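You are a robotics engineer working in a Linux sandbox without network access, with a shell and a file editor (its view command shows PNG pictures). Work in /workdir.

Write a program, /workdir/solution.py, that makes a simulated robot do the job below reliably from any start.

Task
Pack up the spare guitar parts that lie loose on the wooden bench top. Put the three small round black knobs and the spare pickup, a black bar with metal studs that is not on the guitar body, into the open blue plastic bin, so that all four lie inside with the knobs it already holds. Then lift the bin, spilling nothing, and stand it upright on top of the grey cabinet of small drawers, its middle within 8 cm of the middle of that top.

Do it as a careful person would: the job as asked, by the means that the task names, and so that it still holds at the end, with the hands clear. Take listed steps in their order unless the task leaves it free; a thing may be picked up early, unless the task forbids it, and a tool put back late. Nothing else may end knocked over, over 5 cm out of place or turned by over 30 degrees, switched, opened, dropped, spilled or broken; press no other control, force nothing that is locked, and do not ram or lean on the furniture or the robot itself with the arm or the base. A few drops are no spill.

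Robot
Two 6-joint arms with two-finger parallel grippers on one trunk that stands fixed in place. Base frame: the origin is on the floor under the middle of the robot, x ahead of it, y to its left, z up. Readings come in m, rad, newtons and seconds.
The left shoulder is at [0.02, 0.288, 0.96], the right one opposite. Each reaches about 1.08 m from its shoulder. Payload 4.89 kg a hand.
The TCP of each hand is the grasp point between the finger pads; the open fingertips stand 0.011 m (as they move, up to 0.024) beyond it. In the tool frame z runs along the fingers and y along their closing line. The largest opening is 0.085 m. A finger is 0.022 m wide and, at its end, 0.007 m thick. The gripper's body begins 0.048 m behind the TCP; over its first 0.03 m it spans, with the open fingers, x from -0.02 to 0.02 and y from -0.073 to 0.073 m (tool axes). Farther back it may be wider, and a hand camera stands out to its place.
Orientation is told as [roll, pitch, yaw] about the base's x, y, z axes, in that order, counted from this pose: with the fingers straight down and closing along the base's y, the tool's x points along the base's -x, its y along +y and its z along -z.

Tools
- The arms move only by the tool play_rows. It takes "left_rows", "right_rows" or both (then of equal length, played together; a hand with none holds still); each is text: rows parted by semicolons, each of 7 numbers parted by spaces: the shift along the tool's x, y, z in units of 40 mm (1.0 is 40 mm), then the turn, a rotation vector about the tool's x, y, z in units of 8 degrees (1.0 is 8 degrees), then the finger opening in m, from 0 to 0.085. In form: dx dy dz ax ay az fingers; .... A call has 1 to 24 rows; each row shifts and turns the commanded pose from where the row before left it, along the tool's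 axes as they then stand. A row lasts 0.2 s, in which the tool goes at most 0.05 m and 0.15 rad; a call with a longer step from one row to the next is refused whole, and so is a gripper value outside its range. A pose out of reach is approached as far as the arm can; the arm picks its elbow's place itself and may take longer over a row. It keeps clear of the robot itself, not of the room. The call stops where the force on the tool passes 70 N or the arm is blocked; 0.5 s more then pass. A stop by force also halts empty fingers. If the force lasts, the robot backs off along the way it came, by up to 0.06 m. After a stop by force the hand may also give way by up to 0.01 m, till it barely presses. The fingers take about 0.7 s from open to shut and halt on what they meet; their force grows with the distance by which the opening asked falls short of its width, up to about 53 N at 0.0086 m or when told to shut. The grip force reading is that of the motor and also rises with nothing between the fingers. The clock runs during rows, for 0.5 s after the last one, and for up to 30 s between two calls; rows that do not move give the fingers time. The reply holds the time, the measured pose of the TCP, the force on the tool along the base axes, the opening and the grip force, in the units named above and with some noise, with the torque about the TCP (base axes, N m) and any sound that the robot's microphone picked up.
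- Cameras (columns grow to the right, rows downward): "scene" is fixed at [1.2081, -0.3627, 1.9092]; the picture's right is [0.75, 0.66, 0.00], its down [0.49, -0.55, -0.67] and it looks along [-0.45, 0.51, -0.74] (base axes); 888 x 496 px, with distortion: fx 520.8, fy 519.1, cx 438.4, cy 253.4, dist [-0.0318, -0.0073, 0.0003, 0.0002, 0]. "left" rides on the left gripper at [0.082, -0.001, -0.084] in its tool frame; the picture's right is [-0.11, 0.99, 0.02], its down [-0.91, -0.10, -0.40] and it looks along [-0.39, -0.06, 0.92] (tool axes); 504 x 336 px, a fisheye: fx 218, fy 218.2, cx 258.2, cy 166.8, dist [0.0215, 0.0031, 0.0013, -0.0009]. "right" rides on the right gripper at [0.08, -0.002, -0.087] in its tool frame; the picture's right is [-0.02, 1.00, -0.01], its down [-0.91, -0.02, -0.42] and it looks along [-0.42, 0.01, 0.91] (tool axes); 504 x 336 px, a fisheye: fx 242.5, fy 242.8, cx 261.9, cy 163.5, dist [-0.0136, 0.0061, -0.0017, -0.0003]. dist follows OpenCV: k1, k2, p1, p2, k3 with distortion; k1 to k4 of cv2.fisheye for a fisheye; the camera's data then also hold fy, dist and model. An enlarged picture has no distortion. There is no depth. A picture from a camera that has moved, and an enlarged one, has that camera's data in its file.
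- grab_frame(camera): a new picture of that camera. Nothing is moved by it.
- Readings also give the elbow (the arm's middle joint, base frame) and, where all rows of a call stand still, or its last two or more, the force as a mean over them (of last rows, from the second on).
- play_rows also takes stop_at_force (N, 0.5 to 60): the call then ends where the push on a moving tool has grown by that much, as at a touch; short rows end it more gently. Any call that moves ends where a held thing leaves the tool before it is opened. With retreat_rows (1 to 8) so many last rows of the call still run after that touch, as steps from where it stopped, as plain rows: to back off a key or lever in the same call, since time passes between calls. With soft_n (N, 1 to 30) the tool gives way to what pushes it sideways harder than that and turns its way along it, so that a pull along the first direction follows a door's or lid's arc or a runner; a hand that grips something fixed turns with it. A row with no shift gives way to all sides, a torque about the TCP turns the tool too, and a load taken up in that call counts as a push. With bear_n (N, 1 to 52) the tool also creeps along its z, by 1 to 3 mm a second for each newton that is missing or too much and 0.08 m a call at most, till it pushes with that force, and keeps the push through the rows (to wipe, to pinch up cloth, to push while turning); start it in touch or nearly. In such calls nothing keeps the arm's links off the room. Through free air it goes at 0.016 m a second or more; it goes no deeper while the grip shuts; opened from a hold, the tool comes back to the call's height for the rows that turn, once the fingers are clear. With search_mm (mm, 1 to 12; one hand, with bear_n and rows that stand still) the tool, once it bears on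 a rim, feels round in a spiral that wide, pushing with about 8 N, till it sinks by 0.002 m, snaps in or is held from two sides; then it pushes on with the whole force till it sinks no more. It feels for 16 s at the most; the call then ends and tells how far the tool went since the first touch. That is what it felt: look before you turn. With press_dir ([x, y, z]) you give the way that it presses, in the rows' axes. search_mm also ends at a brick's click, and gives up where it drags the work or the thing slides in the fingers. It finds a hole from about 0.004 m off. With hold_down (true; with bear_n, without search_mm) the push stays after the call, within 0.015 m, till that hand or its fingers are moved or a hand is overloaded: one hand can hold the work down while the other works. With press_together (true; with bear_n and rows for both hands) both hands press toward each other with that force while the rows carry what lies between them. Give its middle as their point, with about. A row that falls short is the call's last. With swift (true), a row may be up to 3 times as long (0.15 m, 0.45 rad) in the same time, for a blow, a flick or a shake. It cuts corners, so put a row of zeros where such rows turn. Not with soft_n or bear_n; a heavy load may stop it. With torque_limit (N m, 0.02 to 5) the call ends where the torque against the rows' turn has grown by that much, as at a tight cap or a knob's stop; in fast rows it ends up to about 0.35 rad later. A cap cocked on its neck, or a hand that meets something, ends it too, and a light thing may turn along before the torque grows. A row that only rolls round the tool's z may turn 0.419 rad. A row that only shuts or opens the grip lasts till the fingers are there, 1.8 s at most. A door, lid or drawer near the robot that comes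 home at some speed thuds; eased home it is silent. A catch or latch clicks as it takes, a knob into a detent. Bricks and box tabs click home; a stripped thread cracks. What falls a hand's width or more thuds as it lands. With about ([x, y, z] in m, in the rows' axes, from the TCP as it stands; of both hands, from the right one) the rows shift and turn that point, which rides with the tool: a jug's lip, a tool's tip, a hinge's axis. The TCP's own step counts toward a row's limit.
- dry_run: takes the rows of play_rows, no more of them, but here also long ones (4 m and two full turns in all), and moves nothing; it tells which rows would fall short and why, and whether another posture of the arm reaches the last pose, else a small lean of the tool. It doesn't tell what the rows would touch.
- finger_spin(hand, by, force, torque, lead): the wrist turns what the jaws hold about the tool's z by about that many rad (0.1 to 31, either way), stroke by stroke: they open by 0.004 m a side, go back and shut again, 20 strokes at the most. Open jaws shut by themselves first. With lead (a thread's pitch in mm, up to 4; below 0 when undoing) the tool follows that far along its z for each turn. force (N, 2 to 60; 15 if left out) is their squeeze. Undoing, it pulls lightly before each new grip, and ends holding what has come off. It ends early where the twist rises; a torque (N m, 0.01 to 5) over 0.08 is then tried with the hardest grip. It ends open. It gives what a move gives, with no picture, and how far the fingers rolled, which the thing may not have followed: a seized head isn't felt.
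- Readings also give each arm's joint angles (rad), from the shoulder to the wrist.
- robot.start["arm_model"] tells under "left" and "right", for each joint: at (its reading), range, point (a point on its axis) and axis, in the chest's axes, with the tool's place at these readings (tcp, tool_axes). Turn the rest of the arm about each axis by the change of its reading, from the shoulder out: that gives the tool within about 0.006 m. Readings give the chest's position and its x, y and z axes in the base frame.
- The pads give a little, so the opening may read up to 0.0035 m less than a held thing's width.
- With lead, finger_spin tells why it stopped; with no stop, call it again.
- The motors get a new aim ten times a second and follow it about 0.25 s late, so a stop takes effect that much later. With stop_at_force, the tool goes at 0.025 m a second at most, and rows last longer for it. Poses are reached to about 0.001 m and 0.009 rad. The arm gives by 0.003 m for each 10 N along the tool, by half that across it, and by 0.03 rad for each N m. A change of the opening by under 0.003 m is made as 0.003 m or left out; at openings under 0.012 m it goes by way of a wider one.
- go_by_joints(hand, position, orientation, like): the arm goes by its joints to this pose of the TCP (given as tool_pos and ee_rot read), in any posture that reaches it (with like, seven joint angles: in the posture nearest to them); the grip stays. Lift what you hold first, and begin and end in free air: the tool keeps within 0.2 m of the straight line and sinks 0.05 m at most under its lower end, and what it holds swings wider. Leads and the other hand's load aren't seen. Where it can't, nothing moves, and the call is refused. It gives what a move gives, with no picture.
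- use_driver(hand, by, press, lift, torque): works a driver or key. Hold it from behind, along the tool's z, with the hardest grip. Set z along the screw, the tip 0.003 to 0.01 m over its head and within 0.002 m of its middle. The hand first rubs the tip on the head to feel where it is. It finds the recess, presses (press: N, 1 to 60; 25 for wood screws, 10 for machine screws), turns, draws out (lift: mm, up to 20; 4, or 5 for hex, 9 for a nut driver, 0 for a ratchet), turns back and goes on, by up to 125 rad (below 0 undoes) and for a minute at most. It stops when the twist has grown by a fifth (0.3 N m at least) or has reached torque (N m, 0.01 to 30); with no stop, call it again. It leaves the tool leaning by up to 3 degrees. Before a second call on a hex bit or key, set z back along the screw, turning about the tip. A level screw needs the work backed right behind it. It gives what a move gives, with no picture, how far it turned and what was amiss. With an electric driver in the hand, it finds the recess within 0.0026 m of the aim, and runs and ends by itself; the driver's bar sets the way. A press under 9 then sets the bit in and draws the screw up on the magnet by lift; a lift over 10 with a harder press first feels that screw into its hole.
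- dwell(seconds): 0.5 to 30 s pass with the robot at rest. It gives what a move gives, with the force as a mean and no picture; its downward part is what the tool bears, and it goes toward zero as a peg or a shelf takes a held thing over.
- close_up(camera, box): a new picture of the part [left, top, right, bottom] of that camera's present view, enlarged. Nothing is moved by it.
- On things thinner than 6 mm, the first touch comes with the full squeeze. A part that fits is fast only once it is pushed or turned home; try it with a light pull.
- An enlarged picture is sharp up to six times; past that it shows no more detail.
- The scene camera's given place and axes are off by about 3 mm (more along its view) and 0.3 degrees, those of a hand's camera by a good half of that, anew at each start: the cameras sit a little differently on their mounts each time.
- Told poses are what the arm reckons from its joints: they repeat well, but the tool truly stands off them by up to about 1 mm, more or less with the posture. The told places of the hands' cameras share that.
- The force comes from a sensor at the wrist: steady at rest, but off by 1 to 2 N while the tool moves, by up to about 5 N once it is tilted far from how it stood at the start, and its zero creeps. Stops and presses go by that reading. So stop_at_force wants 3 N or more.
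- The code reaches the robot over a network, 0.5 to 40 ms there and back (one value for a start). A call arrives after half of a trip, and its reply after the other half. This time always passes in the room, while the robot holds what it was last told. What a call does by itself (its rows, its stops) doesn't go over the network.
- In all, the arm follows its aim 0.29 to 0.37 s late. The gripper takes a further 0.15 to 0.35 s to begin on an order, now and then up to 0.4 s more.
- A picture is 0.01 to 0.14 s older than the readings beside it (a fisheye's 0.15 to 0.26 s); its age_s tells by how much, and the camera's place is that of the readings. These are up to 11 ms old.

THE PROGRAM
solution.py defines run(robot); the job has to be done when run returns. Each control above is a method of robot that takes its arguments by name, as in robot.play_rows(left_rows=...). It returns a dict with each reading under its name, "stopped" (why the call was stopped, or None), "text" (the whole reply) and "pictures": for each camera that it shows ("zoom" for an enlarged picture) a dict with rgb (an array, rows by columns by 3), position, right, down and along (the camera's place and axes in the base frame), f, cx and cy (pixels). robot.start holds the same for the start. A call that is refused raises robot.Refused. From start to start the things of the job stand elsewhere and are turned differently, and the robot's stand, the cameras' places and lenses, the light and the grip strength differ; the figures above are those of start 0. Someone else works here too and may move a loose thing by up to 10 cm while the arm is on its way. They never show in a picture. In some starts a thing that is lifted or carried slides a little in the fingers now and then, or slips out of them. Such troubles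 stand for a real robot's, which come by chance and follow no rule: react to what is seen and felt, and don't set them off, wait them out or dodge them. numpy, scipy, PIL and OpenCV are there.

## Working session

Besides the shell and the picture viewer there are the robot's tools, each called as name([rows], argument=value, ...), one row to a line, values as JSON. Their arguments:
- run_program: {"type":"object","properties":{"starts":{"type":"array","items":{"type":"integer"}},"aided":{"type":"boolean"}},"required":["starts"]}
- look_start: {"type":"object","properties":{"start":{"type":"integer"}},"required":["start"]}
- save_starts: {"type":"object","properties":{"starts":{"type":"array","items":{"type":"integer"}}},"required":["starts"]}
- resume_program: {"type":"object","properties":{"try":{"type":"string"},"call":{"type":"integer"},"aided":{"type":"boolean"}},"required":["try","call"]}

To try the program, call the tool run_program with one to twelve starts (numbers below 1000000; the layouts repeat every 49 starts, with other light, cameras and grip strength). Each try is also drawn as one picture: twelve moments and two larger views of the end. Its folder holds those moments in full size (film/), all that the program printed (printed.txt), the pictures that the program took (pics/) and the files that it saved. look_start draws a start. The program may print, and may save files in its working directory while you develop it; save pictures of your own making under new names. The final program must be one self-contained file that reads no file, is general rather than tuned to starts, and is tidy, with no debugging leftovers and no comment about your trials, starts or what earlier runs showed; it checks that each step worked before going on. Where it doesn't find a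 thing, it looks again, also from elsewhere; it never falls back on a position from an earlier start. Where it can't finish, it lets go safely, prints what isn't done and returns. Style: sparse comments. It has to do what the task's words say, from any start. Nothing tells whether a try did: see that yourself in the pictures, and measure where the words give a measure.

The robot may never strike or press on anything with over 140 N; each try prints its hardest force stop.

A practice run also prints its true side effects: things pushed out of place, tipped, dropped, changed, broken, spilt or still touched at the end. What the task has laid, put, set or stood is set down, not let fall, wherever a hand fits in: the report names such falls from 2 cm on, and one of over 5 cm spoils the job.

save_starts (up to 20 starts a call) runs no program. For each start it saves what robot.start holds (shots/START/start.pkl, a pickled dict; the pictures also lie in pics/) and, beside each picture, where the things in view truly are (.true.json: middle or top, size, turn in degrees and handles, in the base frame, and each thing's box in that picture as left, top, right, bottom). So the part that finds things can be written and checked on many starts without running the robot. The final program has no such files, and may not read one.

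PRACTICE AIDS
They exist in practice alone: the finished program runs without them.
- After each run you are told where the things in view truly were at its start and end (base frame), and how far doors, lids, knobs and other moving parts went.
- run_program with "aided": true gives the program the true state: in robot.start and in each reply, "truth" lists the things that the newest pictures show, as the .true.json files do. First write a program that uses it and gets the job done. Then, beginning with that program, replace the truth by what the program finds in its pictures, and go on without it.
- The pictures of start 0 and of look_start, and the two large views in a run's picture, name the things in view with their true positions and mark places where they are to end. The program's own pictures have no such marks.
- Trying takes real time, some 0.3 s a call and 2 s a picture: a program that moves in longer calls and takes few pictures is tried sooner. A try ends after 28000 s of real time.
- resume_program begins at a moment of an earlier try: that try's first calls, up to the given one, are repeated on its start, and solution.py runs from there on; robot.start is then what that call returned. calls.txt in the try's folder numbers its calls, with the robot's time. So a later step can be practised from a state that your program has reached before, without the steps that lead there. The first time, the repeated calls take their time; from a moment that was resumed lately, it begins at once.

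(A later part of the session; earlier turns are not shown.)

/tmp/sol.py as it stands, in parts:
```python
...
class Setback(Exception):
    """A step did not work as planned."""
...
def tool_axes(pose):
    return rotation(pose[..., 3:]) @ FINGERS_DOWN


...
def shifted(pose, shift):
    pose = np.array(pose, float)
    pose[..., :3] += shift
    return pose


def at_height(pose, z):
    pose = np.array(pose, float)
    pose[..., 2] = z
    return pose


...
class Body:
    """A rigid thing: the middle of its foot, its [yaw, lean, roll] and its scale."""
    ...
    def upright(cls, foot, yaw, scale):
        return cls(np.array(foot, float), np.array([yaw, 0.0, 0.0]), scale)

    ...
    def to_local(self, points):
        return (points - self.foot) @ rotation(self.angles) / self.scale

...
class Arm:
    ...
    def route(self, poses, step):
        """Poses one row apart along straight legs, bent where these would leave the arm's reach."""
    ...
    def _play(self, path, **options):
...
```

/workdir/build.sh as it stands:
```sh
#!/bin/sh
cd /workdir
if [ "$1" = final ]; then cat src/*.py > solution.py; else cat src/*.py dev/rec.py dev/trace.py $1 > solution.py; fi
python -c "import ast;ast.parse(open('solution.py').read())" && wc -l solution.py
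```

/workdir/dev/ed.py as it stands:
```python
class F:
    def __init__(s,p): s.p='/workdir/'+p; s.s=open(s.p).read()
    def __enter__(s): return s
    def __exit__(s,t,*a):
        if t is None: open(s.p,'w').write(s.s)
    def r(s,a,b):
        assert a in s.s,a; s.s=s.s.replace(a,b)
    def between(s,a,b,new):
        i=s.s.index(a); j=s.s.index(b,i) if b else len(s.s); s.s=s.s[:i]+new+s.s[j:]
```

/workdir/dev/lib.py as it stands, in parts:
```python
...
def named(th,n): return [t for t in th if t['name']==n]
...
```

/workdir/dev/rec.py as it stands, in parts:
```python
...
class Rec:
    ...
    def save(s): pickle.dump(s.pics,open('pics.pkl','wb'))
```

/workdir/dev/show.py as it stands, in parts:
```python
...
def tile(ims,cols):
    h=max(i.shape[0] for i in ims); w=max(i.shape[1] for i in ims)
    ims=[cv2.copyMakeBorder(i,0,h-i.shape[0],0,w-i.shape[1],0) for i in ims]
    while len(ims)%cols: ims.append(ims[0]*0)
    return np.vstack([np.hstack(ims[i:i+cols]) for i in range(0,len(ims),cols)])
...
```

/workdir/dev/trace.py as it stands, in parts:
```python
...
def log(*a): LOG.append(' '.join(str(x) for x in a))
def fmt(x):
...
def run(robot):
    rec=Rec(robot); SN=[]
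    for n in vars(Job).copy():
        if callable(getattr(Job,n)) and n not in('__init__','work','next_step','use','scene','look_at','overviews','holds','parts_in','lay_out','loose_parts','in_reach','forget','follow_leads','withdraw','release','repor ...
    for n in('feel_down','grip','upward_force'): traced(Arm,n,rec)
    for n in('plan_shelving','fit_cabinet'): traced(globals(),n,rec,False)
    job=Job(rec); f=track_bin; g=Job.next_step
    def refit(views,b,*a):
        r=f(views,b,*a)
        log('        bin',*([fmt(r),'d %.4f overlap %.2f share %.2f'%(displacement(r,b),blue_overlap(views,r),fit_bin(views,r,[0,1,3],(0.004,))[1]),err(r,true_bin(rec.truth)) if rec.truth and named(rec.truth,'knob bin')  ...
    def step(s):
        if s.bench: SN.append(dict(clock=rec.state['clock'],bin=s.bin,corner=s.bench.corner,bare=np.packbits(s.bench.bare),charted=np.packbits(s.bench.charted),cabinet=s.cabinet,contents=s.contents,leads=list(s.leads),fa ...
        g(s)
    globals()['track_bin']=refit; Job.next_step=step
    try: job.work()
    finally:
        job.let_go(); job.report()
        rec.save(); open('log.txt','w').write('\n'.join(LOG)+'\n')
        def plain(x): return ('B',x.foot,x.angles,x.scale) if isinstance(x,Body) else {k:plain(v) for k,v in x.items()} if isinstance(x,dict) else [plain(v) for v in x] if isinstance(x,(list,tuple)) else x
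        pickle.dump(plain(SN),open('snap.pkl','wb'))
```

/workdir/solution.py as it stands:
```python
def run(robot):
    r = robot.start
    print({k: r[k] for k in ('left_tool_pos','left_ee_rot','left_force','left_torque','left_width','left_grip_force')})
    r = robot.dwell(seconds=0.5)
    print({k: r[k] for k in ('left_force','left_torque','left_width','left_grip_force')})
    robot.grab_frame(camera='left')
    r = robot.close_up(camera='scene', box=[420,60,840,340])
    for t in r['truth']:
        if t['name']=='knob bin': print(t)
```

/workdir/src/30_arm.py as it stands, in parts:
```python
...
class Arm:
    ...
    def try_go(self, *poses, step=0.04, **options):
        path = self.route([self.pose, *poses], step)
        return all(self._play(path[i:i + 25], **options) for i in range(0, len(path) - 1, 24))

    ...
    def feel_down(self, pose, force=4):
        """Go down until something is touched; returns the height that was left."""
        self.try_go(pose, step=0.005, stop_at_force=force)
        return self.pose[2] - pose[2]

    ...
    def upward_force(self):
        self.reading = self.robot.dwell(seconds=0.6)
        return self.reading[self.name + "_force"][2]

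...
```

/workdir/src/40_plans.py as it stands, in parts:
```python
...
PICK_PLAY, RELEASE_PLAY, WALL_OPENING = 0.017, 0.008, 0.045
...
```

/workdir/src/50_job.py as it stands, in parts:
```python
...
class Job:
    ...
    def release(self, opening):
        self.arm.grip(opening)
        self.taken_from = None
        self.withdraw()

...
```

resume_program(try="020_start30", call=384, aided=true)

```text
start 30: the program ran to its end; ended at 648 s after 3 calls; force stops 0; side effects: knob bin is still touched; picture: runs/021_start30/film.png
truly, at the start (base frame, m): control knob middle [0.3, 0.102, 0.808], turned -106.0 degrees; knob bin middle [0.698, -0.24, 0.858], turned -35.0 degrees; control knob middle [0.391, 0.154, 0.808], turned 170.0 degrees; control knob middle [0.454, -0.124, 0.808], turned -60.0 degrees; spare pickup middle [0.44, 0.024, 0.808], turned -176.0 degrees; parts cabinet top top [1.019, 0.49, 1.08], turned -50.0 degrees
truly, at the end (base frame, m): control knob middle [0.981, 0.557, 1.103], turned 146.0 degrees; knob bin middle [1.022, 0.487, 1.158], turned 69.0 degrees; control knob middle [0.96, 0.56, 1.102], turned 110.0 degrees; spare pickup middle [0.981, 0.519, 1.107], turned -111.0 degrees; parts cabinet top top [1.019, 0.49, 1.08], turned -50.0 degrees; barrel knob middle [1.03, 0.514, 1.108], turned 33.0 degrees; skirted knob middle [1.073, 0.504, 1.112], turned -71.0 degrees; barrel knob middle [1.056, 0.52, 1.11], turned -109.0 degrees; dome knob middle [1.095, 0.492, 1.117], turned 58.0 degrees; skirted knob middle [1.039, 0.536, 1.108], turned 79.0 degrees; dome knob middle [1.021, 0.545, 1.108], turned 11.0 degrees; dome knob middle [1.076, 0.525, 1.114], turned -81.0 degrees; skirted knob middle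 [1.095, 0.515, 1.113], turned 152.0 degrees; barrel knob middle [1.117, 0.506, 1.115], turned 119.0 degrees; top third parts cabinet drawer middle [1.044, 0.452, 1.031], slid to 0.0 (shut 0.0, open 0.116); sanding block middle [1.106, 0.405, 1.373], turned -51.0 degrees
truly, parts that move: E tuning key turns from 0 (shut) to 360 (open) degrees: -0 at the start, -0 to -0 on the way, -0 at the end; A tuning key turns from 0 (shut) to 360 (open) degrees: -0 at the start, -0 to -0 on the way, -0 at the end; D tuning key turns from 0 (shut) to 360 (open) degrees: -0 at the start, -0 to -0 on the way, -0 at the end; G tuning key turns from 0 (shut) to 360 (open) degrees: -0 at the start, -0 to -0 on the way, -0 at the end; winder crank turns from 0 (shut) to 360 (open) degrees: 0 at the start, 0 to 0 on the way, 0 at the end; winder bobbin turns from 0 (shut) to 360 (open) degrees: 0 at the start, 0 to 0 on the way, 0 at the end; top left parts cabinet drawer slides from 0 (shut) to 116 (open) mm: 0 at the start, 0 to 0 on the way, 0 at the end; top second parts cabinet drawer slides from 0 (shut) to 116 (open) mm: 0 at the start, 0 to 0 on the way, 0 at the end
{'left_tool_pos': [0.9982, 0.4254, 1.2133], 'left_ee_rot': [0.005, -0.785, -0.361], 'left_force': [-1.4, 0.6, -7.0], 'left_torque': [-0.52, -0.06, 0.03], 'left_width': 0.0028, 'left_grip_force': 87.7}
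{'left_force': [-1.6, 0.7, -7.0], 'left_torque': [-0.54, -0.09, 0.02], 'left_width': 0.0028, 'left_grip_force': 88.0}
{'name': 'knob bin', 'centre': [1.022, 0.487, 1.158], 'size': [0.14, 0.219, 0.117], 'yaw': 69.0, 'tilt': 5, 'foot_top_z': [1.088, 1.227], 'handles': [[1.122, 0.45, 1.169]]}
```

```bash
cd /workdir && ls runs/021_start30/pics | tail; python - <<'EOF'
import glob
from PIL import Image
fs=sorted(glob.glob('/workdir/runs/021_start30/pics/*.png'))[-2:]
ims=[Image.open(f) for f in fs]
W=sum(i.width for i in ims);H=max(i.height for i in ims)
o=Image.new('RGB',(W,H));x=0
for i in ims:o.paste(i,(x,0));x+=i.width
o.save('/workdir/view/t.png')
EOF
```

```text
433_left.json
433_left.png
434_zoom.json
434_zoom.png
```

View /workdir/view/t.png

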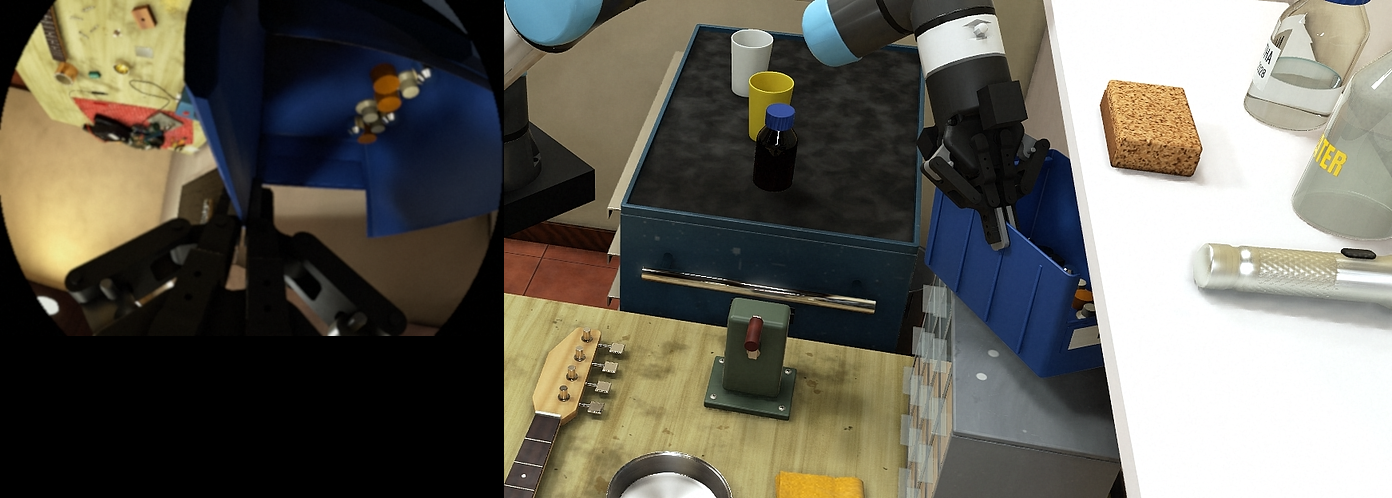

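```bash
cd /workdir/dev && cat resume.py; python resume.py 020_start30 596 'dict()'; cat /tmp/res.py | cut -c1-200 | head -30
cat > /workdir/dev/watch.py <<'EOF'

_ga=Rec.__getattr__
def _watch(s,n):
    f=_ga(s,n)
    def g(**k):
        r=f(**k)
        if 'carry_bin' in s.tag and r.get('truth') and n in('play_rows','dwell') and named(r['truth'],'knob bin'):
            b=named(r['truth'],'knob bin')[0]; h=np.array(b['handles'][0])-b['centre']; B=Body.upright(b['centre'],np.arctan2(h[1],h[0]),1)
            ks=[t for t in r['truth'] if t['name'].endswith(' knob')]
            log('   W %.1f'%r['clock'],'tilt',b['tilt'],'tcp-c',B.to_local(np.array(r['left_tool_pos'])).round(3),'F',r['left_force'],'T',r['left_torque'],'w',r['left_width'],'meanxy',B.to_local(np.array([t['centre'] for t in ks])).mean(0)[:2].round(3) if ks else '',[t.get('tilt') for t in ks])
        return r
    return g
Rec.__getattr__=_watch
EOF
```

```text
# append to a dev build: carry on from a snapshot of an earlier run.  usage: python resume.py RUN CLOCK
import sys,pickle,base64,zlib
S=pickle.load(open(f'/workdir/runs/{sys.argv[1]}/snap.pkl','rb')); s=min(S,key=lambda s:abs(s['clock']-float(sys.argv[2])))
d=pickle.load(open(f"/workdir/shots/{int(sys.argv[1].split('start')[1])%49}/start.pkl",'rb'))
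s['model']=d['arm_model']; s['to_pack']=eval(sys.argv[3])
blob=base64.b64encode(zlib.compress(pickle.dumps(s))).decode()
open('/tmp/res.py','w').write(f'''
import base64,zlib
def unplain(x):
    if isinstance(x,(tuple,list)) and len(x)==4 and isinstance(x[0],str) and x[0]=='B': return Body(np.array(x[1]),np.array(x[2]),x[3])
    if isinstance(x,dict): return {{k:unplain(v) for k,v in x.items()}}
    if isinstance(x,list): return [unplain(v) for v in x]
    return x
_s=unplain(pickle.loads(zlib.decompress(base64.b64decode("{blob}"))))
_init=Job.__init__
def _resumed(j,robot):
    robot.start=dict(robot.start); robot.start.setdefault('arm_model',_s['model']); robot.start.update(robot.dwell(seconds=0.5))
    robot.start['pictures']={{c:robot.grab_frame(camera=c)['pictures'][c] for c in('left','right')}}
    _init(j,robot); j.bin=_s['bin']; j.lay_out(_s['corner'],0.003); B=j.bench; n=B.bare.size
    B.bare=np.unpackbits(_s['bare'])[:n].reshape(B.bare.shape)>0; B.charted=np.unpackbits(_s['charted'])[:n].reshape(B.bare.shape)>0
    j.cabinet=j.arms[0].cabinet=j.arms[1].cabinet=_s['cabinet']; j.contents=_s['contents']; j.leads=[Part(*l) for l in _s['leads']]
    j.failed_picks=_s['failed_picks']; j.to_pack=Counter(_s['to_pack']); j.surveys=1; j.arm=min(j.arms,key=lambda a:a.pose[2])
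Job.__init__=_resumed
''')
print(s['clock'],[l for l in open(f'/workdir/runs/{sys.argv[1]}/calls.txt') if l.split()[1:2]==['%.1f'%s['clock']]])
596.5 ['368 596.5 s dwell\n', '369 596.5 s grab_frame\n', '370 596.5 s close_up\n']

import base64,zlib
def unplain(x):
    if isinstance(x,(tuple,list)) and len(x)==4 and isinstance(x[0],str) and x[0]=='B': return Body(np.array(x[1]),np.array(x[2]),x[3])
    if isinstance(x,dict): return {k:unplain(v) for k,v in x.items()}
    if isinstance(x,list): return [unplain(v) for v in x]
    return x
_s=unplain(pickle.loads(zlib.decompress(base64.b64decode("eJztfQuYHFWZdnV6kh7MSAdB/gmLVECFrLoSZVXU/J6ByI6SBVZc/UV2zY2RIYQkQqLBFaoChCTsuAFpVkAEhPVH9sIi6wVcZCoEIbAsIMKihEslRAKE/e0kqB227frr1K3rcm5V9VWRmT
_init=Job.__init__
def _resumed(j,robot):
    robot.start=dict(robot.start); robot.start.setdefault('arm_model',_s['model']); robot.start.update(robot.dwell(seconds=0.5))
    robot.start['pictures']={c:robot.grab_frame(camera=c)['pictures'][c] for c in('left','right')}
    _init(j,robot); j.bin=_s['bin']; j.lay_out(_s['corner'],0.003); B=j.bench; n=B.bare.size
    B.bare=np.unpackbits(_s['bare'])[:n].reshape(B.bare.shape)>0; B.charted=np.unpackbits(_s['charted'])[:n].reshape(B.bare.shape)>0
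    j.cabinet=j.arms[0].cabinet=j.arms[1].cabinet=_s['cabinet']; j.contents=_s['contents']; j.leads=[Part(*l) for l in _s['leads']]
    j.failed_picks=_s['failed_picks']; j.to_pack=Counter(_s['to_pack']); j.surveys=1; j.arm=min(j.arms,key=lambda a:a.pose[2])
Job.__init__=_resumed
```

```bash
cd /workdir && cat > /tmp/split.py <<'EOF'

def _tg(self,*poses,step=0.04,**options):
    path=self.route([self.pose,*poses],step); n=4 if self.opening==0 else 24
    return all(self._play(path[i:i+n+1],**options) for i in range(0,len(path)-1,n))
Arm.try_go=_tg
EOF
./build.sh "/tmp/res.py dev/watch.py /tmp/split.py"
```

```text
1741 solution.py
```

resume_program(try="020_start30", call=370, aided=true)

```text
start 30: the program ran to its end; ended at 672 s after 38 calls; force stops 0; side effects: none; picture: runs/022_start30/film.png
truly, at the start (base frame, m): control knob middle [0.3, 0.102, 0.808], turned -106.0 degrees; knob bin middle [0.698, -0.24, 0.858], turned -35.0 degrees; control knob middle [0.391, 0.154, 0.808], turned 170.0 degrees; control knob middle [0.454, -0.124, 0.808], turned -60.0 degrees; spare pickup middle [0.44, 0.024, 0.808], turned -176.0 degrees; parts cabinet top top [1.019, 0.49, 1.08], turned -50.0 degrees
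truly, at the end (base frame, m): control knob middle [0.988, 0.552, 1.091], turned -133.0 degrees; knob bin middle [1.022, 0.486, 1.138], turned 69.0 degrees; control knob middle [0.97, 0.563, 1.091], turned 138.0 degrees; control knob middle [0.956, 0.543, 1.091], turned 103.0 degrees; spare pickup middle [0.993, 0.51, 1.092], turned -115.0 degrees; sanding block middle [1.106, 0.405, 1.373], turned -51.0 degrees; potentiometer middle [0.897, 0.574, 1.03], turned -50.0 degrees; dome knob middle [1.022, 0.517, 1.092], turned 3.0 degrees; top left parts cabinet drawer middle [0.929, 0.591, 1.031], slid to 0.0 (shut 0.0, open 0.116); tone capacitor middle [0.954, 0.503, 1.018], turned -50.0 degrees
truly, parts that move: E tuning key turns from 0 (shut) to 360 (open) degrees: -0 at the start, -0 to -0 on the way, -0 at the end; A tuning key turns from 0 (shut) to 360 (open) degrees: -0 at the start, -0 to -0 on the way, -0 at the end; D tuning key turns from 0 (shut) to 360 (open) degrees: -0 at the start, -0 to -0 on the way, -0 at the end; G tuning key turns from 0 (shut) to 360 (open) degrees: -0 at the start, -0 to -0 on the way, -0 at the end; winder crank turns from 0 (shut) to 360 (open) degrees: 0 at the start, 0 to 0 on the way, 0 at the end; winder bobbin turns from 0 (shut) to 360 (open) degrees: 0 at the start, 0 to 0 on the way, 0 at the end; top left parts cabinet drawer slides from 0 (shut) to 116 (open) mm: 0 at the start, 0 to 0 on the way, 0 at the end; top second parts cabinet drawer slides from 0 (shut) to 116 (open) mm: 0 at the start, 0 to 0 on the way, 0 at the end
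The bin is packed and stands on the cabinet.
```

```bash
cd /workdir && cut -c1-200 runs/022_start30/log.txt
```

```text
  598 p2 /shelve_bin/plan_shelving  -> (0.38562 left [ 0.6457 -0.204   0.896 ][-125.   45.    0.] [0.9973 0.4251 1.173 ][-21.  45.   0.]) cpu 2.4
  598 p2 /shelve_bin/plan_shelving  -> (inf right None None) cpu 2.2
   W 607.4 tilt 0 tcp-c [-0.481 -0.724  0.602] F [-0.3, 0.0, 0.6] T [0.0, -0.06, 0.03] w 0.0851 meanxy [-0.068  0.006] [174, 0, 0]
   W 612.9 tilt 0 tcp-c [-0.009 -0.312  0.601] F [-1.5, -0.2, -0.4] T [0.01, -0.16, 0.2] w 0.0451 meanxy [-0.068  0.006] [174, 0, 0]
   W 617.2 tilt 0 tcp-c [-0.    -0.064  0.117] F [-1.8, -1.1, 0.3] T [0.16, -0.22, 0.16] w 0.0451 meanxy [0.004 0.001] [174, 0, 0, 0, 0, 0, 0, 0, 0, 0, 0, 0]
   W 621.1 tilt 0 tcp-c [-0.    -0.064  0.037] F [-1.6, -1.3, -0.3] T [0.14, -0.18, 0.13] w 0.0451 meanxy [0.004 0.001] [174, 0, 0, 0, 0, 0, 0, 0, 0, 0, 0, 0]
  621 p2 /shelve_bin/carry_bin/grip_bin/feel_down (left [ 0.6457 -0.204   0.896 ][-125.   45.    0.]) -> -0.0001721 
   W 622.2 tilt 0 tcp-c [-0.001 -0.064  0.037] F [-1.5, -1.3, 0.1] T [0.16, -0.18, 0.12] w 0.0451 meanxy [0.004 0.001] [174, 0, 0, 0, 0, 0, 0, 0, 0, 0, 0, 0]
  622 p2 /shelve_bin/carry_bin/grip_bin/upward_force (left) -> 0.1 
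   W 624.5 tilt 0 tcp-c [-0.    -0.067  0.037] F [-2.3, -1.4, 0.7] T [-0.23, -0.59, 0.18] w 0.0028 meanxy [0.004 0.002] [173, 0, 0, 0, 0, 0, 0, 0, 0, 0, 0, 0]
  624 p2 /shelve_bin/carry_bin/grip_bin/grip (left 0) -> 0.0028 
   W 625.5 tilt 0 tcp-c [-0.    -0.067  0.037] F [-1.5, -1.7, 0.4] T [-0.16, -0.59, 0.15] w 0.0028 meanxy [0.004 0.002] [173, 0, 0, 0, 0, 0, 0, 0, 0, 0, 0, 0]
        bin B([ 0.7034 -0.2407  0.8009] y-124.7 s0.872) d 0.0034 overlap 0.70 share 0.74 [2.4 1.3 0.9] yaw 0.1 s -0.008
  626 p4 /shelve_bin/carry_bin/grip_bin (. left [ 0.6457 -0.204   0.896 ][-125.   45.    0.]) -> 0.1 
   W 627.2 tilt 2 tcp-c [-0.    -0.066  0.039] F [-1.7, -1.3, -6.1] T [0.34, 0.17, 0.12] w 0.0028 meanxy [ 0.004 -0.   ] [171, 2, 2, 2, 2, 2, 2, 2, 2, 2, 2, 2]
   W 628.3 tilt 2 tcp-c [-0.    -0.067  0.039] F [-1.8, -1.2, -6.3] T [0.32, 0.17, 0.13] w 0.0028 meanxy [ 0.003 -0.   ] [171, 2, 2, 2, 2, 2, 2, 2, 2, 2, 2, 2]
  628 p4 /shelve_bin/carry_bin/upward_force (left) -> -6.3 
   W 630.0 tilt 2 tcp-c [ 0.    -0.066  0.045] F [-1.6, -1.9, -5.8] T [0.46, 0.2, 0.1] w 0.0028 meanxy [0.009 0.042] [172, 2, 2, 2, 2, 2, 2, 2, 2, 2, 2, 2]
   W 631.4 tilt 2 tcp-c [-0.    -0.066  0.045] F [-1.7, -1.4, -6.5] T [0.38, 0.22, 0.13] w 0.0028 meanxy [0.01  0.042] [171, 2, 2, 2, 2, 2, 2, 2, 2, 2, 2, 2]
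   W 632.9 tilt 2 tcp-c [ 0.    -0.067  0.044] F [-1.9, -1.2, -6.4] T [0.37, 0.23, 0.14] w 0.0028 meanxy [0.009 0.042] [172, 2, 2, 2, 2, 2, 2, 2, 2, 2, 2, 2]
   W 635.2 tilt 4 tcp-c [-0.001 -0.067  0.05 ] F [-2.2, -1.4, -6.8] T [0.3, 0.24, 0.2] w 0.0028 meanxy [0.011 0.042] [170, 4, 4, 4, 4, 4, 4, 4, 4, 4, 4, 4]
   W 636.7 tilt 4 tcp-c [-0.001 -0.067  0.051] F [-2.3, -1.5, -6.6] T [0.19, 0.21, 0.28] w 0.0028 meanxy [0.011 0.042] [170, 4, 4, 4, 4, 4, 4, 4, 4, 4, 4, 4]
   W 638.1 tilt 4 tcp-c [-0.001 -0.066  0.05 ] F [-2.7, -0.7, -6.5] T [0.02, 0.19, 0.36] w 0.0028 meanxy [0.011 0.043] [170, 4, 4, 4, 4, 4, 4, 4, 4, 4, 4, 4]
   W 639.7 tilt 4 tcp-c [-0.001 -0.067  0.051] F [-3.0, -0.5, -7.0] T [-0.16, 0.1, 0.38] w 0.0028 meanxy [0.011 0.042] [170, 4, 4, 4, 4, 4, 4, 4, 4, 4, 4, 4]
   W 641.0 tilt 4 tcp-c [-0.002 -0.066  0.05 ] F [-2.1, -0.7, -6.9] T [-0.2, 0.15, 0.3] w 0.0028 meanxy [0.011 0.043] [170, 4, 4, 4, 4, 4, 4, 4, 4, 4, 4, 4]
   W 643.6 tilt 4 tcp-c [-0.001 -0.066  0.05 ] F [-2.7, -0.3, -7.0] T [-0.29, 0.04, 0.3] w 0.0028 meanxy [0.011 0.042] [170, 4, 4, 4, 4, 4, 4, 4, 4, 4, 4, 4]
   W 646.4 tilt 3 tcp-c [-0.001 -0.066  0.05 ] F [-2.3, -0.2, -7.2] T [-0.36, 0.03, 0.24] w 0.0028 meanxy [0.011 0.042] [170, 3, 3, 3, 3, 3, 3, 3, 3, 3, 3, 3]
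   W 649.1 tilt 4 tcp-c [-0.001 -0.066  0.05 ] F [-2.3, 0.4, -7.1] T [-0.45, -0.03, 0.18] w 0.0028 meanxy [0.011 0.042] [170, 4, 4, 4, 4, 4, 4, 4, 4, 4, 4, 4]
   W 651.7 tilt 4 tcp-c [-0.001 -0.066  0.05 ] F [-2.1, 0.2, -6.4] T [-0.42, 0.02, 0.15] w 0.0028 meanxy [0.011 0.043] [170, 4, 4, 4, 4, 4, 4, 4, 4, 4, 4, 4]
   W 654.5 tilt 4 tcp-c [-0.001 -0.066  0.051] F [-1.9, 0.3, -6.7] T [-0.45, -0.05, 0.1] w 0.0028 meanxy [0.012 0.042] [170, 4, 4, 4, 4, 4, 4, 4, 4, 4, 4, 4]
   W 656.2 tilt 4 tcp-c [-0.001 -0.066  0.051] F [-1.5, 0.0, -7.2] T [-0.45, -0.08, 0.1] w 0.0028 meanxy [0.011 0.042] [170, 4, 4, 4, 4, 4, 4, 4, 4, 4, 4, 4]
   W 657.7 tilt 3 tcp-c [-0.001 -0.066  0.051] F [-0.9, 0.5, -5.7] T [-0.36, 0.07, 0.04] w 0.0028 meanxy [0.011 0.042] [170, 3, 3, 3, 3, 3, 3, 3, 3, 3, 3, 3]
   [659] play_rows stopped in row 4 (left hand): the force on the tool changed by as much as was asked; the commanded p {}
   W 659.0 tilt 2 tcp-c [ 0.    -0.067  0.049] F [-1.5, 0.7, -3.7] T [0.09, 0.1, 0.06] w 0.0028 meanxy [0.01  0.043] [171, 2, 2, 2, 2, 2, 2, 2, 2, 2, 2, 2]
  659 p4 /shelve_bin/carry_bin/feel_down (left [0.9973 0.4251 1.148 ][-21.  45.   0.]) -> 0.043892 
   W 661.5 tilt 0 tcp-c [-0.    -0.066  0.053] F [-1.2, 0.5, -0.5] T [-0.02, -0.16, 0.05] w 0.0448 meanxy [0.009 0.043] [174, 0, 0, 0, 0, 0, 0, 0, 0, 0, 0, 0]
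  662 p4 /shelve_bin/carry_bin/grip (left 0.045) -> 0.0448 
   W 666.0 tilt 0 tcp-c [-0.319 -0.178  0.097] F [-1.2, 0.3, 0.0] T [0.03, -0.12, 0.06] w 0.0448 meanxy [-0.037  0.04 ] [174, 0, 0, 0, 0, 0]
  666 p4 /shelve_bin/carry_bin  -> None 
  666 p4 /shelve_bin (.) -> None cpu 5.2
        bin B([1.0303 0.4855 1.0779] y-21.1 s0.872) d 0.0107 overlap 0.78 share 0.73 [ 8.3 -0.5 -2.1] yaw 0.2 s -0.008
  670 p7 /check_shelved (.) -> None 
  672 p7 /let_go (.) -> None 
```

```bash
cd /workdir && cat > solution.py <<'EOF'
def run(robot):
    def show(r):
        r2 = robot.grab_frame(camera='left')
        print(r['clock'], r['left_tool_pos'], r['left_force'], r['left_torque'], r['left_width'], [(t['name'][:3], t.get('tilt')) for t in r2['truth'] if 'knob' in t['name']])
    show(robot.start)
EOF
```

```text
(no output)
```

resume_program(try="020_start30", call=384, aided=true)

```text
start 30: the program ran to its end; ended at 647 s after 1 calls; force stops 0; side effects: knob bin is still touched; picture: runs/023_start30/film.png
truly, at the start (base frame, m): control knob middle [0.3, 0.102, 0.808], turned -106.0 degrees; knob bin middle [0.698, -0.24, 0.858], turned -35.0 degrees; control knob middle [0.391, 0.154, 0.808], turned 170.0 degrees; control knob middle [0.454, -0.124, 0.808], turned -60.0 degrees; spare pickup middle [0.44, 0.024, 0.808], turned -176.0 degrees; parts cabinet top top [1.019, 0.49, 1.08], turned -50.0 degrees
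truly, at the end (base frame, m): control knob middle [0.981, 0.557, 1.104], turned 146.0 degrees; knob bin middle [1.023, 0.487, 1.158], turned 70.0 degrees; spare pickup middle [0.981, 0.519, 1.107], turned -111.0 degrees; barrel knob middle [1.03, 0.514, 1.108], turned 33.0 degrees; skirted knob middle [1.073, 0.504, 1.112], turned -71.0 degrees; barrel knob middle [1.056, 0.52, 1.11], turned -109.0 degrees; dome knob middle [1.095, 0.492, 1.117], turned 58.0 degrees; skirted knob middle [1.039, 0.536, 1.108], turned 79.0 degrees; dome knob middle [1.021, 0.545, 1.109], turned 12.0 degrees; dome knob middle [1.076, 0.525, 1.114], turned -81.0 degrees; skirted knob middle [1.095, 0.515, 1.113], turned 152.0 degrees; barrel knob middle [1.117, 0.506, 1.115], turned 119.0 degrees; top third parts cabinet drawer middle [1.044, 0.452, 1.031], slid to 0.0 (shut 0.0, open 0.116); sanding block middle [1.106, 0.405, 1.373], turned -51.0 degrees; top second parts cabinet drawer middle [0.987, 0.522, 1.031], slid to 0.0 (shut 0.0, open 0.116); top right parts cabinet drawer middle [1.102, 0.382, 1.031], slid to 0.0 (shut 0.0, open 0.116)
truly, parts that move: top third parts cabinet drawer slides from 0 (shut) to 116 (open) mm: 0 at the start, 0 to 0 on the way, 0 at the end; top second parts cabinet drawer slides from 0 (shut) to 116 (open) mm: 0 at the start, 0 to 0 on the way, 0 at the end; top right parts cabinet drawer slides from 0 (shut) to 116 (open) mm: 0 at the start, 0 to 0 on the way, 0 at the end
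647.3 [0.9982, 0.4254, 1.2133] [-1.4, 0.6, -7.0] [-0.52, -0.06, 0.03] 0.0028 [('con', 168), ('kno', 5), ('con', 5), ('con', 5), ('bar', 5), ('ski', 5), ('bar', 5), ('dom', 5), ('ski', 5), ('dom', 5), ('dom', 5), ('ski', 5), ('bar', 5)]
```

resume_program(try="020_start30", call=385, aided=true)

```text
start 30: the program ran to its end; ended at 649 s after 1 calls; force stops 0; side effects: knob bin is still touched; knob bin stands propped on something; picture: runs/024_start30/film.png
truly, at the start (base frame, m): control knob middle [0.3, 0.102, 0.808], turned -106.0 degrees; knob bin middle [0.698, -0.24, 0.858], turned -35.0 degrees; control knob middle [0.391, 0.154, 0.808], turned 170.0 degrees; control knob middle [0.454, -0.124, 0.808], turned -60.0 degrees; spare pickup middle [0.44, 0.024, 0.808], turned -176.0 degrees; parts cabinet top top [1.019, 0.49, 1.08], turned -50.0 degrees
truly, at the end (base frame, m): control knob middle [0.98, 0.559, 1.094], turned 146.0 degrees; knob bin middle [1.021, 0.488, 1.146], turned 69.0 degrees; control knob middle [0.958, 0.562, 1.092], turned 110.0 degrees; spare pickup middle [0.98, 0.521, 1.096], turned -111.0 degrees; parts cabinet top top [1.019, 0.49, 1.08], turned -50.0 degrees; barrel knob middle [1.029, 0.516, 1.097], turned 33.0 degrees; skirted knob middle [1.072, 0.506, 1.101], turned -71.0 degrees; barrel knob middle [1.054, 0.521, 1.099], turned -109.0 degrees; dome knob middle [1.093, 0.494, 1.105], turned 58.0 degrees; skirted knob middle [1.038, 0.538, 1.098], turned 79.0 degrees; dome knob middle [1.019, 0.547, 1.098], turned 11.0 degrees; dome knob middle [1.075, 0.527, 1.103], turned -81.0 degrees; skirted knob middle [1.093, 0.516, 1.102], turned 152.0 degrees; barrel knob middle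 [1.115, 0.507, 1.103], turned 119.0 degrees; top third parts cabinet drawer middle [1.044, 0.452, 1.031], slid to 0.0 (shut 0.0, open 0.116); top second parts cabinet drawer middle [0.987, 0.522, 1.031], slid to 0.0 (shut 0.0, open 0.116)
truly, parts that move: top third parts cabinet drawer slides from 0 (shut) to 116 (open) mm: 0 at the start, 0 to 0 on the way, 0 at the end; top second parts cabinet drawer slides from 0 (shut) to 116 (open) mm: 0 at the start, 0 to 0 on the way, 0 at the end
648.9 [0.997, 0.425, 1.2004] [-1.7, 1.3, -4.0] [-0.15, 0.13, 0.03] 0.0028 [('con', 169), ('kno', 4), ('con', 4), ('con', 4), ('bar', 4), ('ski', 4), ('bar', 4), ('dom', 4), ('ski', 4), ('dom', 4), ('dom', 4), ('ski', 4), ('bar', 4)]
```

```bash
cd /workdir/dev && cat > /tmp/e.py <<'EOF'
import sys; sys.path.insert(0,'/workdir/dev')
from ed import F
with F('src/30_arm.py') as f:
    f.r('''    def grip(self, opening):''','''    def press_down(self, force):
        """Go down in small steps until the push has grown by this force; tells whether it did."""
        wanted = self.upward_force() + force
        for _ in range(14):
            self.try_go(shifted(self.pose, -0.002 * UP))
            if self.upward_force() > wanted:
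                return True
        return False

    def grip(self, opening):''')
with F('src/40_plans.py') as f:
    f.r('''EASY_TRANSFER, EASY_CARRY =''','''FLATTENING_FORCE = 12  # stands the bin flat where it has touched down on an edge
EASY_TRANSFER, EASY_CARRY =''')
with F('src/50_job.py') as f:
    f.r('''force=6) < 0.002:
            raise Setback("nothing was felt under the bin")''','''force=6) < 0.002 or not arm.press_down(FLATTENING_FORCE):
            raise Setback("nothing firm was felt under the bin")''')
    f.r('''                arm.feel_down(at_height(arm.pose, pose[2]))
''','''                arm.feel_down(at_height(arm.pose, pose[2]))
                if opening == WALL_OPENING and arm.width > 0.001:
                    arm.press_down(FLATTENING_FORCE)
''')
EOF
python /tmp/e.py; cd ..; cat > /tmp/tail.py <<'EOF'

def _work(j):
    arm=j.arm=j.arms[0]; arm.opening=0; j.robot.tag='carry_bin'
    j.robot.grab_frame(camera='left')
    print(arm.feel_down(at_height(arm.pose,1.148),force=6), arm.press_down(FLATTENING_FORCE))
    j.release(WALL_OPENING)
Job.work=_work
EOF
./build.sh "/tmp/res.py dev/watch.py /tmp/tail.py"
```

```text
1755 solution.py
```

resume_program(try="020_start30", call=384, aided=true)

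```text
start 30: the program ran to its end; ended at 669 s after 19 calls; force stops 0; side effects: dome knob tipped; skirted knob tipped; barrel knob tipped; skirted knob tipped; dome knob tipped; barrel knob tipped; picture: runs/025_start30/film.png
truly, at the start (base frame, m): control knob middle [0.3, 0.102, 0.808], turned -106.0 degrees; knob bin middle [0.698, -0.24, 0.858], turned -35.0 degrees; control knob middle [0.391, 0.154, 0.808], turned 170.0 degrees; control knob middle [0.454, -0.124, 0.808], turned -60.0 degrees; spare pickup middle [0.44, 0.024, 0.808], turned -176.0 degrees; parts cabinet top top [1.019, 0.49, 1.08], turned -50.0 degrees
truly, at the end (base frame, m): control knob middle [0.889, 0.436, 0.817], turned 66.0 degrees; knob bin middle [0.87, 0.415, 0.865], turned 40.0 degrees; control knob middle [0.888, 0.389, 0.82], turned 49.0 degrees; control knob middle [0.868, 0.396, 0.821], turned -167.0 degrees; spare pickup middle [0.856, 0.429, 0.819], turned 154.0 degrees; parts cabinet top top [1.019, 0.49, 1.08], turned -50.0 degrees; winder crank middle [0.766, 0.355, 0.94], turned to 2.0 degrees (shut 0.0, open 360.0); winder bobbin middle [0.705, 0.431, 0.903], turned to 8.1 degrees (shut 0.0, open 360.0); cap middle [0.488, 0.654, 1.015], turned -101.0 degrees; top left parts cabinet drawer middle [0.929, 0.591, 1.031], slid to 0.0 (shut 0.0, open 0.116); top second parts cabinet drawer middle [0.987, 0.522, 1.031], slid to 0.0 (shut 0.0, open 0.116); bottle of fretboard oil middle [0.488, 0.654, 0.962], turned -101.0 degrees; second left parts cabinet drawer middle [0.929, 0.591, 0.963], slid to -0.0 (shut 0.0, open 0.116); thumb rest middle [0.957, 0.502, 0.953], turned -56.0 degrees; second second parts cabinet drawer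 middle [0.987, 0.522, 0.963], slid to -0.0 (shut 0.0, open 0.116); top third parts cabinet drawer middle [1.044, 0.452, 1.031], slid to 0.0 (shut 0.0, open 0.116)
truly, parts that move: top third parts cabinet drawer slides from 0 (shut) to 116 (open) mm: 0 at the start, 0 to 0 on the way, 0 at the end; winder crank turns from 0 (shut) to 360 (open) degrees: 2 at the start, 2 to 2 on the way, 2 at the end; winder bobbin turns from 0 (shut) to 360 (open) degrees: 8.1 at the start, 8.1 to 8.1 on the way, 8.1 at the end; top left parts cabinet drawer slides from 0 (shut) to 116 (open) mm: 0 at the start, 0 to 0 on the way, 0 at the end; top second parts cabinet drawer slides from 0 (shut) to 116 (open) mm: 0 at the start, 0 to 0 on the way, 0 at the end; second left parts cabinet drawer slides from 0 (shut) to 116 (open) mm: -0 at the start, -0 to -0 on the way, -0 at the end; second second parts cabinet drawer slides from 0 (shut) to 116 (open) mm: -0 at the start, -0 to -0 on the way, -0 at the end
0.05249999999999999 True
Not done: the bin does not stand in the middle of the cabinet's top.
```

```bash
cd /workdir && cut -c1-200 runs/025_start30/log.txt | grep -v upward
```

```text
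   [650] play_rows stopped in row 5 (left hand): the force on the tool changed by as much as was asked; the commanded p {}
   W 650.0 tilt 4 tcp-c [ 0.    -0.068  0.054] F [-1.8, 0.6, -4.2] T [-0.08, 0.09, 0.08] w 0.0028 meanxy [0.004 0.043] [169, 4, 4, 4, 4, 4, 4, 4, 4, 4, 4, 4]
  650 p3 carry_bin/feel_down (left [0.9981 0.4253 1.148 ][-21.  45.   0.]) -> 0.0525 
   W 651.1 tilt 5 tcp-c [ 0.    -0.067  0.055] F [-1.3, 0.8, -3.1] T [0.12, 0.23, 0.09] w 0.0028 meanxy [0.005 0.043] [169, 5, 5, 5, 5, 5, 5, 5, 5, 5, 5, 5]
   W 652.1 tilt 4 tcp-c [-0.    -0.068  0.054] F [-1.3, -0.2, -0.1] T [0.38, 0.4, 0.11] w 0.0028 meanxy [0.005 0.044] [169, 4, 4, 4, 4, 4, 4, 4, 4, 4, 4, 4]
   W 653.2 tilt 4 tcp-c [-0.    -0.068  0.054] F [-1.5, 0.0, -0.1] T [0.41, 0.4, 0.13] w 0.0028 meanxy [0.005 0.044] [169, 4, 4, 4, 4, 4, 4, 4, 4, 4, 4, 4]
   W 654.0 tilt 4 tcp-c [ 0.    -0.068  0.054] F [-1.6, 0.0, 2.5] T [0.5, 0.53, 0.04] w 0.0028 meanxy [0.003 0.044] [170, 4, 4, 4, 4, 4, 4, 4, 4, 4, 4, 4]
   W 655.1 tilt 4 tcp-c [ 0.    -0.068  0.054] F [-1.5, 0.0, 2.7] T [0.51, 0.49, 0.06] w 0.0028 meanxy [0.003 0.044] [170, 4, 4, 4, 4, 4, 4, 4, 4, 4, 4, 4]
   W 656.0 tilt 4 tcp-c [ 0.    -0.068  0.053] F [-0.7, 0.0, 5.1] T [0.55, 0.68, 0.0] w 0.0028 meanxy [0.003 0.044] [170, 4, 4, 4, 4, 4, 4, 4, 4, 4, 4, 4]
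   W 657.1 tilt 3 tcp-c [ 0.001 -0.068  0.054] F [-0.6, 0.1, 4.5] T [0.51, 0.66, 0.01] w 0.0028 meanxy [0.004 0.044] [170, 3, 3, 3, 3, 3, 3, 3, 3, 3, 3, 3]
   W 657.9 tilt 3 tcp-c [ 0.    -0.068  0.054] F [0.3, 0.5, 7.4] T [0.58, 0.93, -0.07] w 0.0028 meanxy [0.003 0.044] [170, 3, 3, 3, 3, 3, 3, 3, 3, 3, 3, 3]
   W 659.0 tilt 3 tcp-c [ 0.    -0.068  0.053] F [0.1, 0.3, 7.6] T [0.6, 0.96, -0.05] w 0.0028 meanxy [0.003 0.043] [170, 3, 3, 3, 3, 3, 3, 3, 3, 3, 3, 3]
   W 659.9 tilt 3 tcp-c [ 0.    -0.068  0.054] F [0.6, 0.1, 9.5] T [0.64, 1.13, -0.05] w 0.0028 meanxy [0.002 0.044] [171, 3, 3, 3, 3, 3, 3, 3, 3, 3, 3, 3]
   W 661.0 tilt 3 tcp-c [ 0.    -0.068  0.054] F [0.3, 0.2, 9.9] T [0.66, 1.13, -0.05] w 0.0028 meanxy [0.002 0.044] [171, 3, 3, 3, 3, 3, 3, 3, 3, 3, 3, 3]
   [663] play_rows  {'left hand out of reach, approached as far as the arm can': "row 1 (row 1: the arm can't take that pose from this posture; short by 0.0 m and 0.052 rad)"}
   W 663.4 tilt 0 tcp-c [ 0.002 -0.067  0.057] F [-1.3, 0.5, -0.2] T [-0.02, -0.16, 0.05] w 0.0448 meanxy [0.001 0.043] [174, 0, 0, 0, 0, 0, 0, 0, 0, 0, 0, 0]
  663 p3 carry_bin/grip (left 0.045) -> 0.0448 
   [668] play_rows  {'heard': 'thud, thud, thud, thud'}
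   W 667.7 tilt 5 tcp-c [-0.15  -0.146  0.352] F [-0.8, 0.7, -0.4] T [-0.01, -0.09, 0.02] w 0.0448 meanxy [0.003 0.004] [100, 109, 107]
   W 668.5 tilt 5 tcp-c [-0.15  -0.146  0.352] F [-0.5, 0.8, -0.3] T [-0.04, -0.06, -0.01] w 0.0448 meanxy [0.014 0.004] [103, 109, 107]
  668 p3 carry_bin/let_go (.) -> None 
```

```bash
cd /workdir; cat > /tmp/tail.py <<'EOF'

def _work(j):
    arm=j.arm=j.arms[0]; arm.opening=0; j.robot.tag='carry_bin'
    j.robot.grab_frame(camera='left')
    print(arm.feel_down(at_height(arm.pose,1.148),force=6))
    log(fmt(arm.measured))
    for _ in range(2):
        ok=arm._play(np.tile(arm.pose,(16,1)),bear_n=8,soft_n=3,press_dir=[float(v) for v in -UP@tool_axes(arm.pose)])
        log(ok,fmt(arm.measured),arm.reading['text'][:400].replace('\n',' | '))
    j.bin=Body.upright(j.cabinet_top,0,j.bin.scale)
    j.release(WALL_OPENING)
Job.work=_work
EOF
./build.sh "/tmp/res.py dev/watch.py /tmp/tail.py"
```

```text
1760 solution.py
```

resume_program(try="020_start30", call=384, aided=true)

```text
start 30: the program ran to its end; ended at 665 s after 10 calls; force stops 0; side effects: none; picture: runs/026_start30/film.png
truly, at the start (base frame, m): control knob middle [0.3, 0.102, 0.808], turned -106.0 degrees; knob bin middle [0.698, -0.24, 0.858], turned -35.0 degrees; control knob middle [0.391, 0.154, 0.808], turned 170.0 degrees; control knob middle [0.454, -0.124, 0.808], turned -60.0 degrees; spare pickup middle [0.44, 0.024, 0.808], turned -176.0 degrees; parts cabinet top top [1.019, 0.49, 1.08], turned -50.0 degrees
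truly, at the end (base frame, m): control knob middle [0.975, 0.563, 1.091], turned 146.0 degrees; knob bin middle [1.018, 0.489, 1.138], turned 69.0 degrees; control knob middle [0.953, 0.565, 1.091], turned 109.0 degrees; spare pickup middle [0.975, 0.525, 1.092], turned -112.0 degrees; parts cabinet top top [1.019, 0.49, 1.08], turned -50.0 degrees; winder crank middle [0.767, 0.356, 0.94], turned to 0.0 degrees (shut 0.0, open 360.0); winder bobbin middle [0.705, 0.431, 0.903], turned to 0.0 degrees (shut 0.0, open 360.0); cap middle [0.488, 0.654, 1.015], turned -101.0 degrees; top second parts cabinet drawer middle [0.987, 0.522, 1.031], slid to 0.0 (shut 0.0, open 0.116); dome knob middle [1.014, 0.55, 1.092], turned 10.0 degrees; barrel knob middle [1.023, 0.518, 1.09], turned 32.0 degrees; bottle of fretboard oil middle [0.488, 0.654, 0.962], turned -101.0 degrees; skirted knob middle [1.033, 0.54, 1.09], turned 78.0 degrees; second left parts cabinet drawer middle [0.929, 0.591, 0.963], slid to 0.0 (shut 0.0, open 0.116); thumb rest middle [0.957, 0.502, 0.953], turned -56.0 degrees; barrel knob middle [1.049, 0.524, 1.09], turned -110.0 degrees
truly, parts that move: top third parts cabinet drawer slides from 0 (shut) to 116 (open) mm: 0 at the start, 0 to 0 on the way, 0 at the end; winder crank turns from 0 (shut) to 360 (open) degrees: 0 at the start, 0 to 0 on the way, 0 at the end; winder bobbin turns from 0 (shut) to 360 (open) degrees: 0 at the start, 0 to 0 on the way, 0 at the end; top left parts cabinet drawer slides from 0 (shut) to 116 (open) mm: 0 at the start, 0 to 0 on the way, 0 at the end; top second parts cabinet drawer slides from 0 (shut) to 116 (open) mm: 0 at the start, 0 to 0 on the way, 0 at the end; second left parts cabinet drawer slides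 from 0 (shut) to 116 (open) mm: 0 at the start, 0 to 0 on the way, 0 at the end
0.05270000000000019
Not done: the bin does not stand in the middle of the cabinet's top.
```

```bash
cd /workdir && cut -c1-400 runs/026_start30/log.txt | grep -v upward
```

```text
   [650] play_rows stopped in row 5 (left hand): the force on the tool changed by as much as was asked; the commanded p {}
   W 650.0 tilt 4 tcp-c [ 0.    -0.068  0.055] F [-1.3, 0.6, -4.4] T [-0.11, 0.13, 0.05] w 0.0028 meanxy [0.005 0.043] [169, 4, 4, 4, 4, 4, 4, 4, 4, 4, 4, 4]
  650 p3 carry_bin/feel_down (left [0.9981 0.4253 1.148 ][-21.  45.   0.]) -> 0.0527 
[0.9974 0.4246 1.2007][-21.  44.   1.]
   W 653.6 tilt 1 tcp-c [ 0.002 -0.068  0.054] F [-0.6, -0.5, -1.2] T [-0.08, 0.39, 0.07] w 0.0028 meanxy [0.001 0.044] [172, 1, 1, 1, 1, 1, 1, 1, 1, 1, 1, 1]
False [0.9971 0.4248 1.1939][-22.  41.   2.] clock: 653.6 | left_tool_pos: [0.9971, 0.4248, 1.1939] | left_ee_rot: [0.037, -0.717, -0.389] | left_force: [-0.6, -0.5, -1.2] | left_mean force: [-0.77, 0.23, -0.21] | left_torque: [-0.08, 0.39, 0.07] | left_width: 0.0028 | left_grip_force: 86.9 | left_joint angles: [-0.243, 0.819, 0.0, 0.583, 2.032, 1.204, -0.497] | left_elbow: [0.363, 0.4881, 1.2509]
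   W 657.3 tilt 0 tcp-c [ 0.003 -0.068  0.054] F [-1.1, 0.3, 3.1] T [0.0, 0.6, 0.01] w 0.0028 meanxy [0.001 0.044] [173, 0, 0, 0, 0, 0, 0, 0, 0, 0, 0, 0]
True [0.9962 0.4244 1.1918][-23.  40.   2.] clock: 657.3 | left_tool_pos: [0.9962, 0.4244, 1.1918] | left_ee_rot: [0.038, -0.698, -0.401] | left_force: [-1.1, 0.3, 3.1] | left_mean force: [-0.88, 0.12, 1.38] | left_torque: [0.0, 0.6, 0.01] | left_width: 0.0028 | left_grip_force: 87.3 | left_joint angles: [-0.243, 0.827, 0.0, 0.559, 1.997, 1.208, -0.513] | left_elbow: [0.3661, 0.4881, 1.247] | righ
   W 659.9 tilt 0 tcp-c [ 0.004 -0.068  0.054] F [-1.5, 0.4, -0.8] T [-0.04, -0.23, 0.06] w 0.0448 meanxy [0.001 0.044] [174, 0, 0, 0, 0, 0, 0, 0, 0, 0, 0, 0]
  660 p3 carry_bin/grip (left 0.045) -> 0.0448 
   W 664.3 tilt 0 tcp-c [-0.314 -0.175  0.095] F [-0.7, 0.6, -0.9] T [-0.03, -0.14, 0.01] w 0.0448 meanxy [-0.045  0.043] [174, 0, 0, 0, 0, 0]
   W 665.4 tilt 0 tcp-c [-0.315 -0.175  0.111] F [-1.1, 0.8, -1.1] T [-0.08, -0.21, 0.01] w 0.0448 meanxy [-0.045  0.043] [174, 0, 0, 0, 0, 0]
  665 p3 carry_bin/let_go (.) -> None 
```

```bash
cd /workdir/dev && cat > /tmp/e.py <<'EOF'
import sys; sys.path.insert(0,'/workdir/dev')
from ed import F
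with F('src/30_arm.py') as f:
    f.between('    def press_down(self','    def grip(self','''    def settle(self):
        """Bear down lightly with a yielding wrist, so that what has touched down on an edge comes to stand flat."""
        down = -UP @ tool_axes(self.pose)
        self._play(np.tile(self.pose, (25, 1)), bear_n=8, soft_n=3, press_dir=down.tolist())
        self.pose = self.measured

''')
with F('src/40_plans.py') as f:
    f.r('''FLATTENING_FORCE = 12  # stands the bin flat where it has touched down on an edge
''','')
with F('src/50_job.py') as f:
    f.r('''force=6) < 0.002 or not arm.press_down(FLATTENING_FORCE):
            raise Setback("nothing firm was felt under the bin")
''','''force=6) < 0.002:
            raise Setback("nothing was felt under the bin")
        arm.settle()
''')
    f.r("arm.press_down(FLATTENING_FORCE)","arm.settle()")
EOF
python /tmp/e.py; cd ..; grep -n "settle()\|press_down\|FLATT" src/*.py; sed -i "s/for n in('feel_down','grip','upward_force')/for n in('feel_down','grip','upward_force','settle')/" dev/trace.py; ./build.sh dev/watch.py
```

```text
src/50_job.py:386:        arm.settle()
src/50_job.py:470:                    arm.settle()
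1728 solution.py
```

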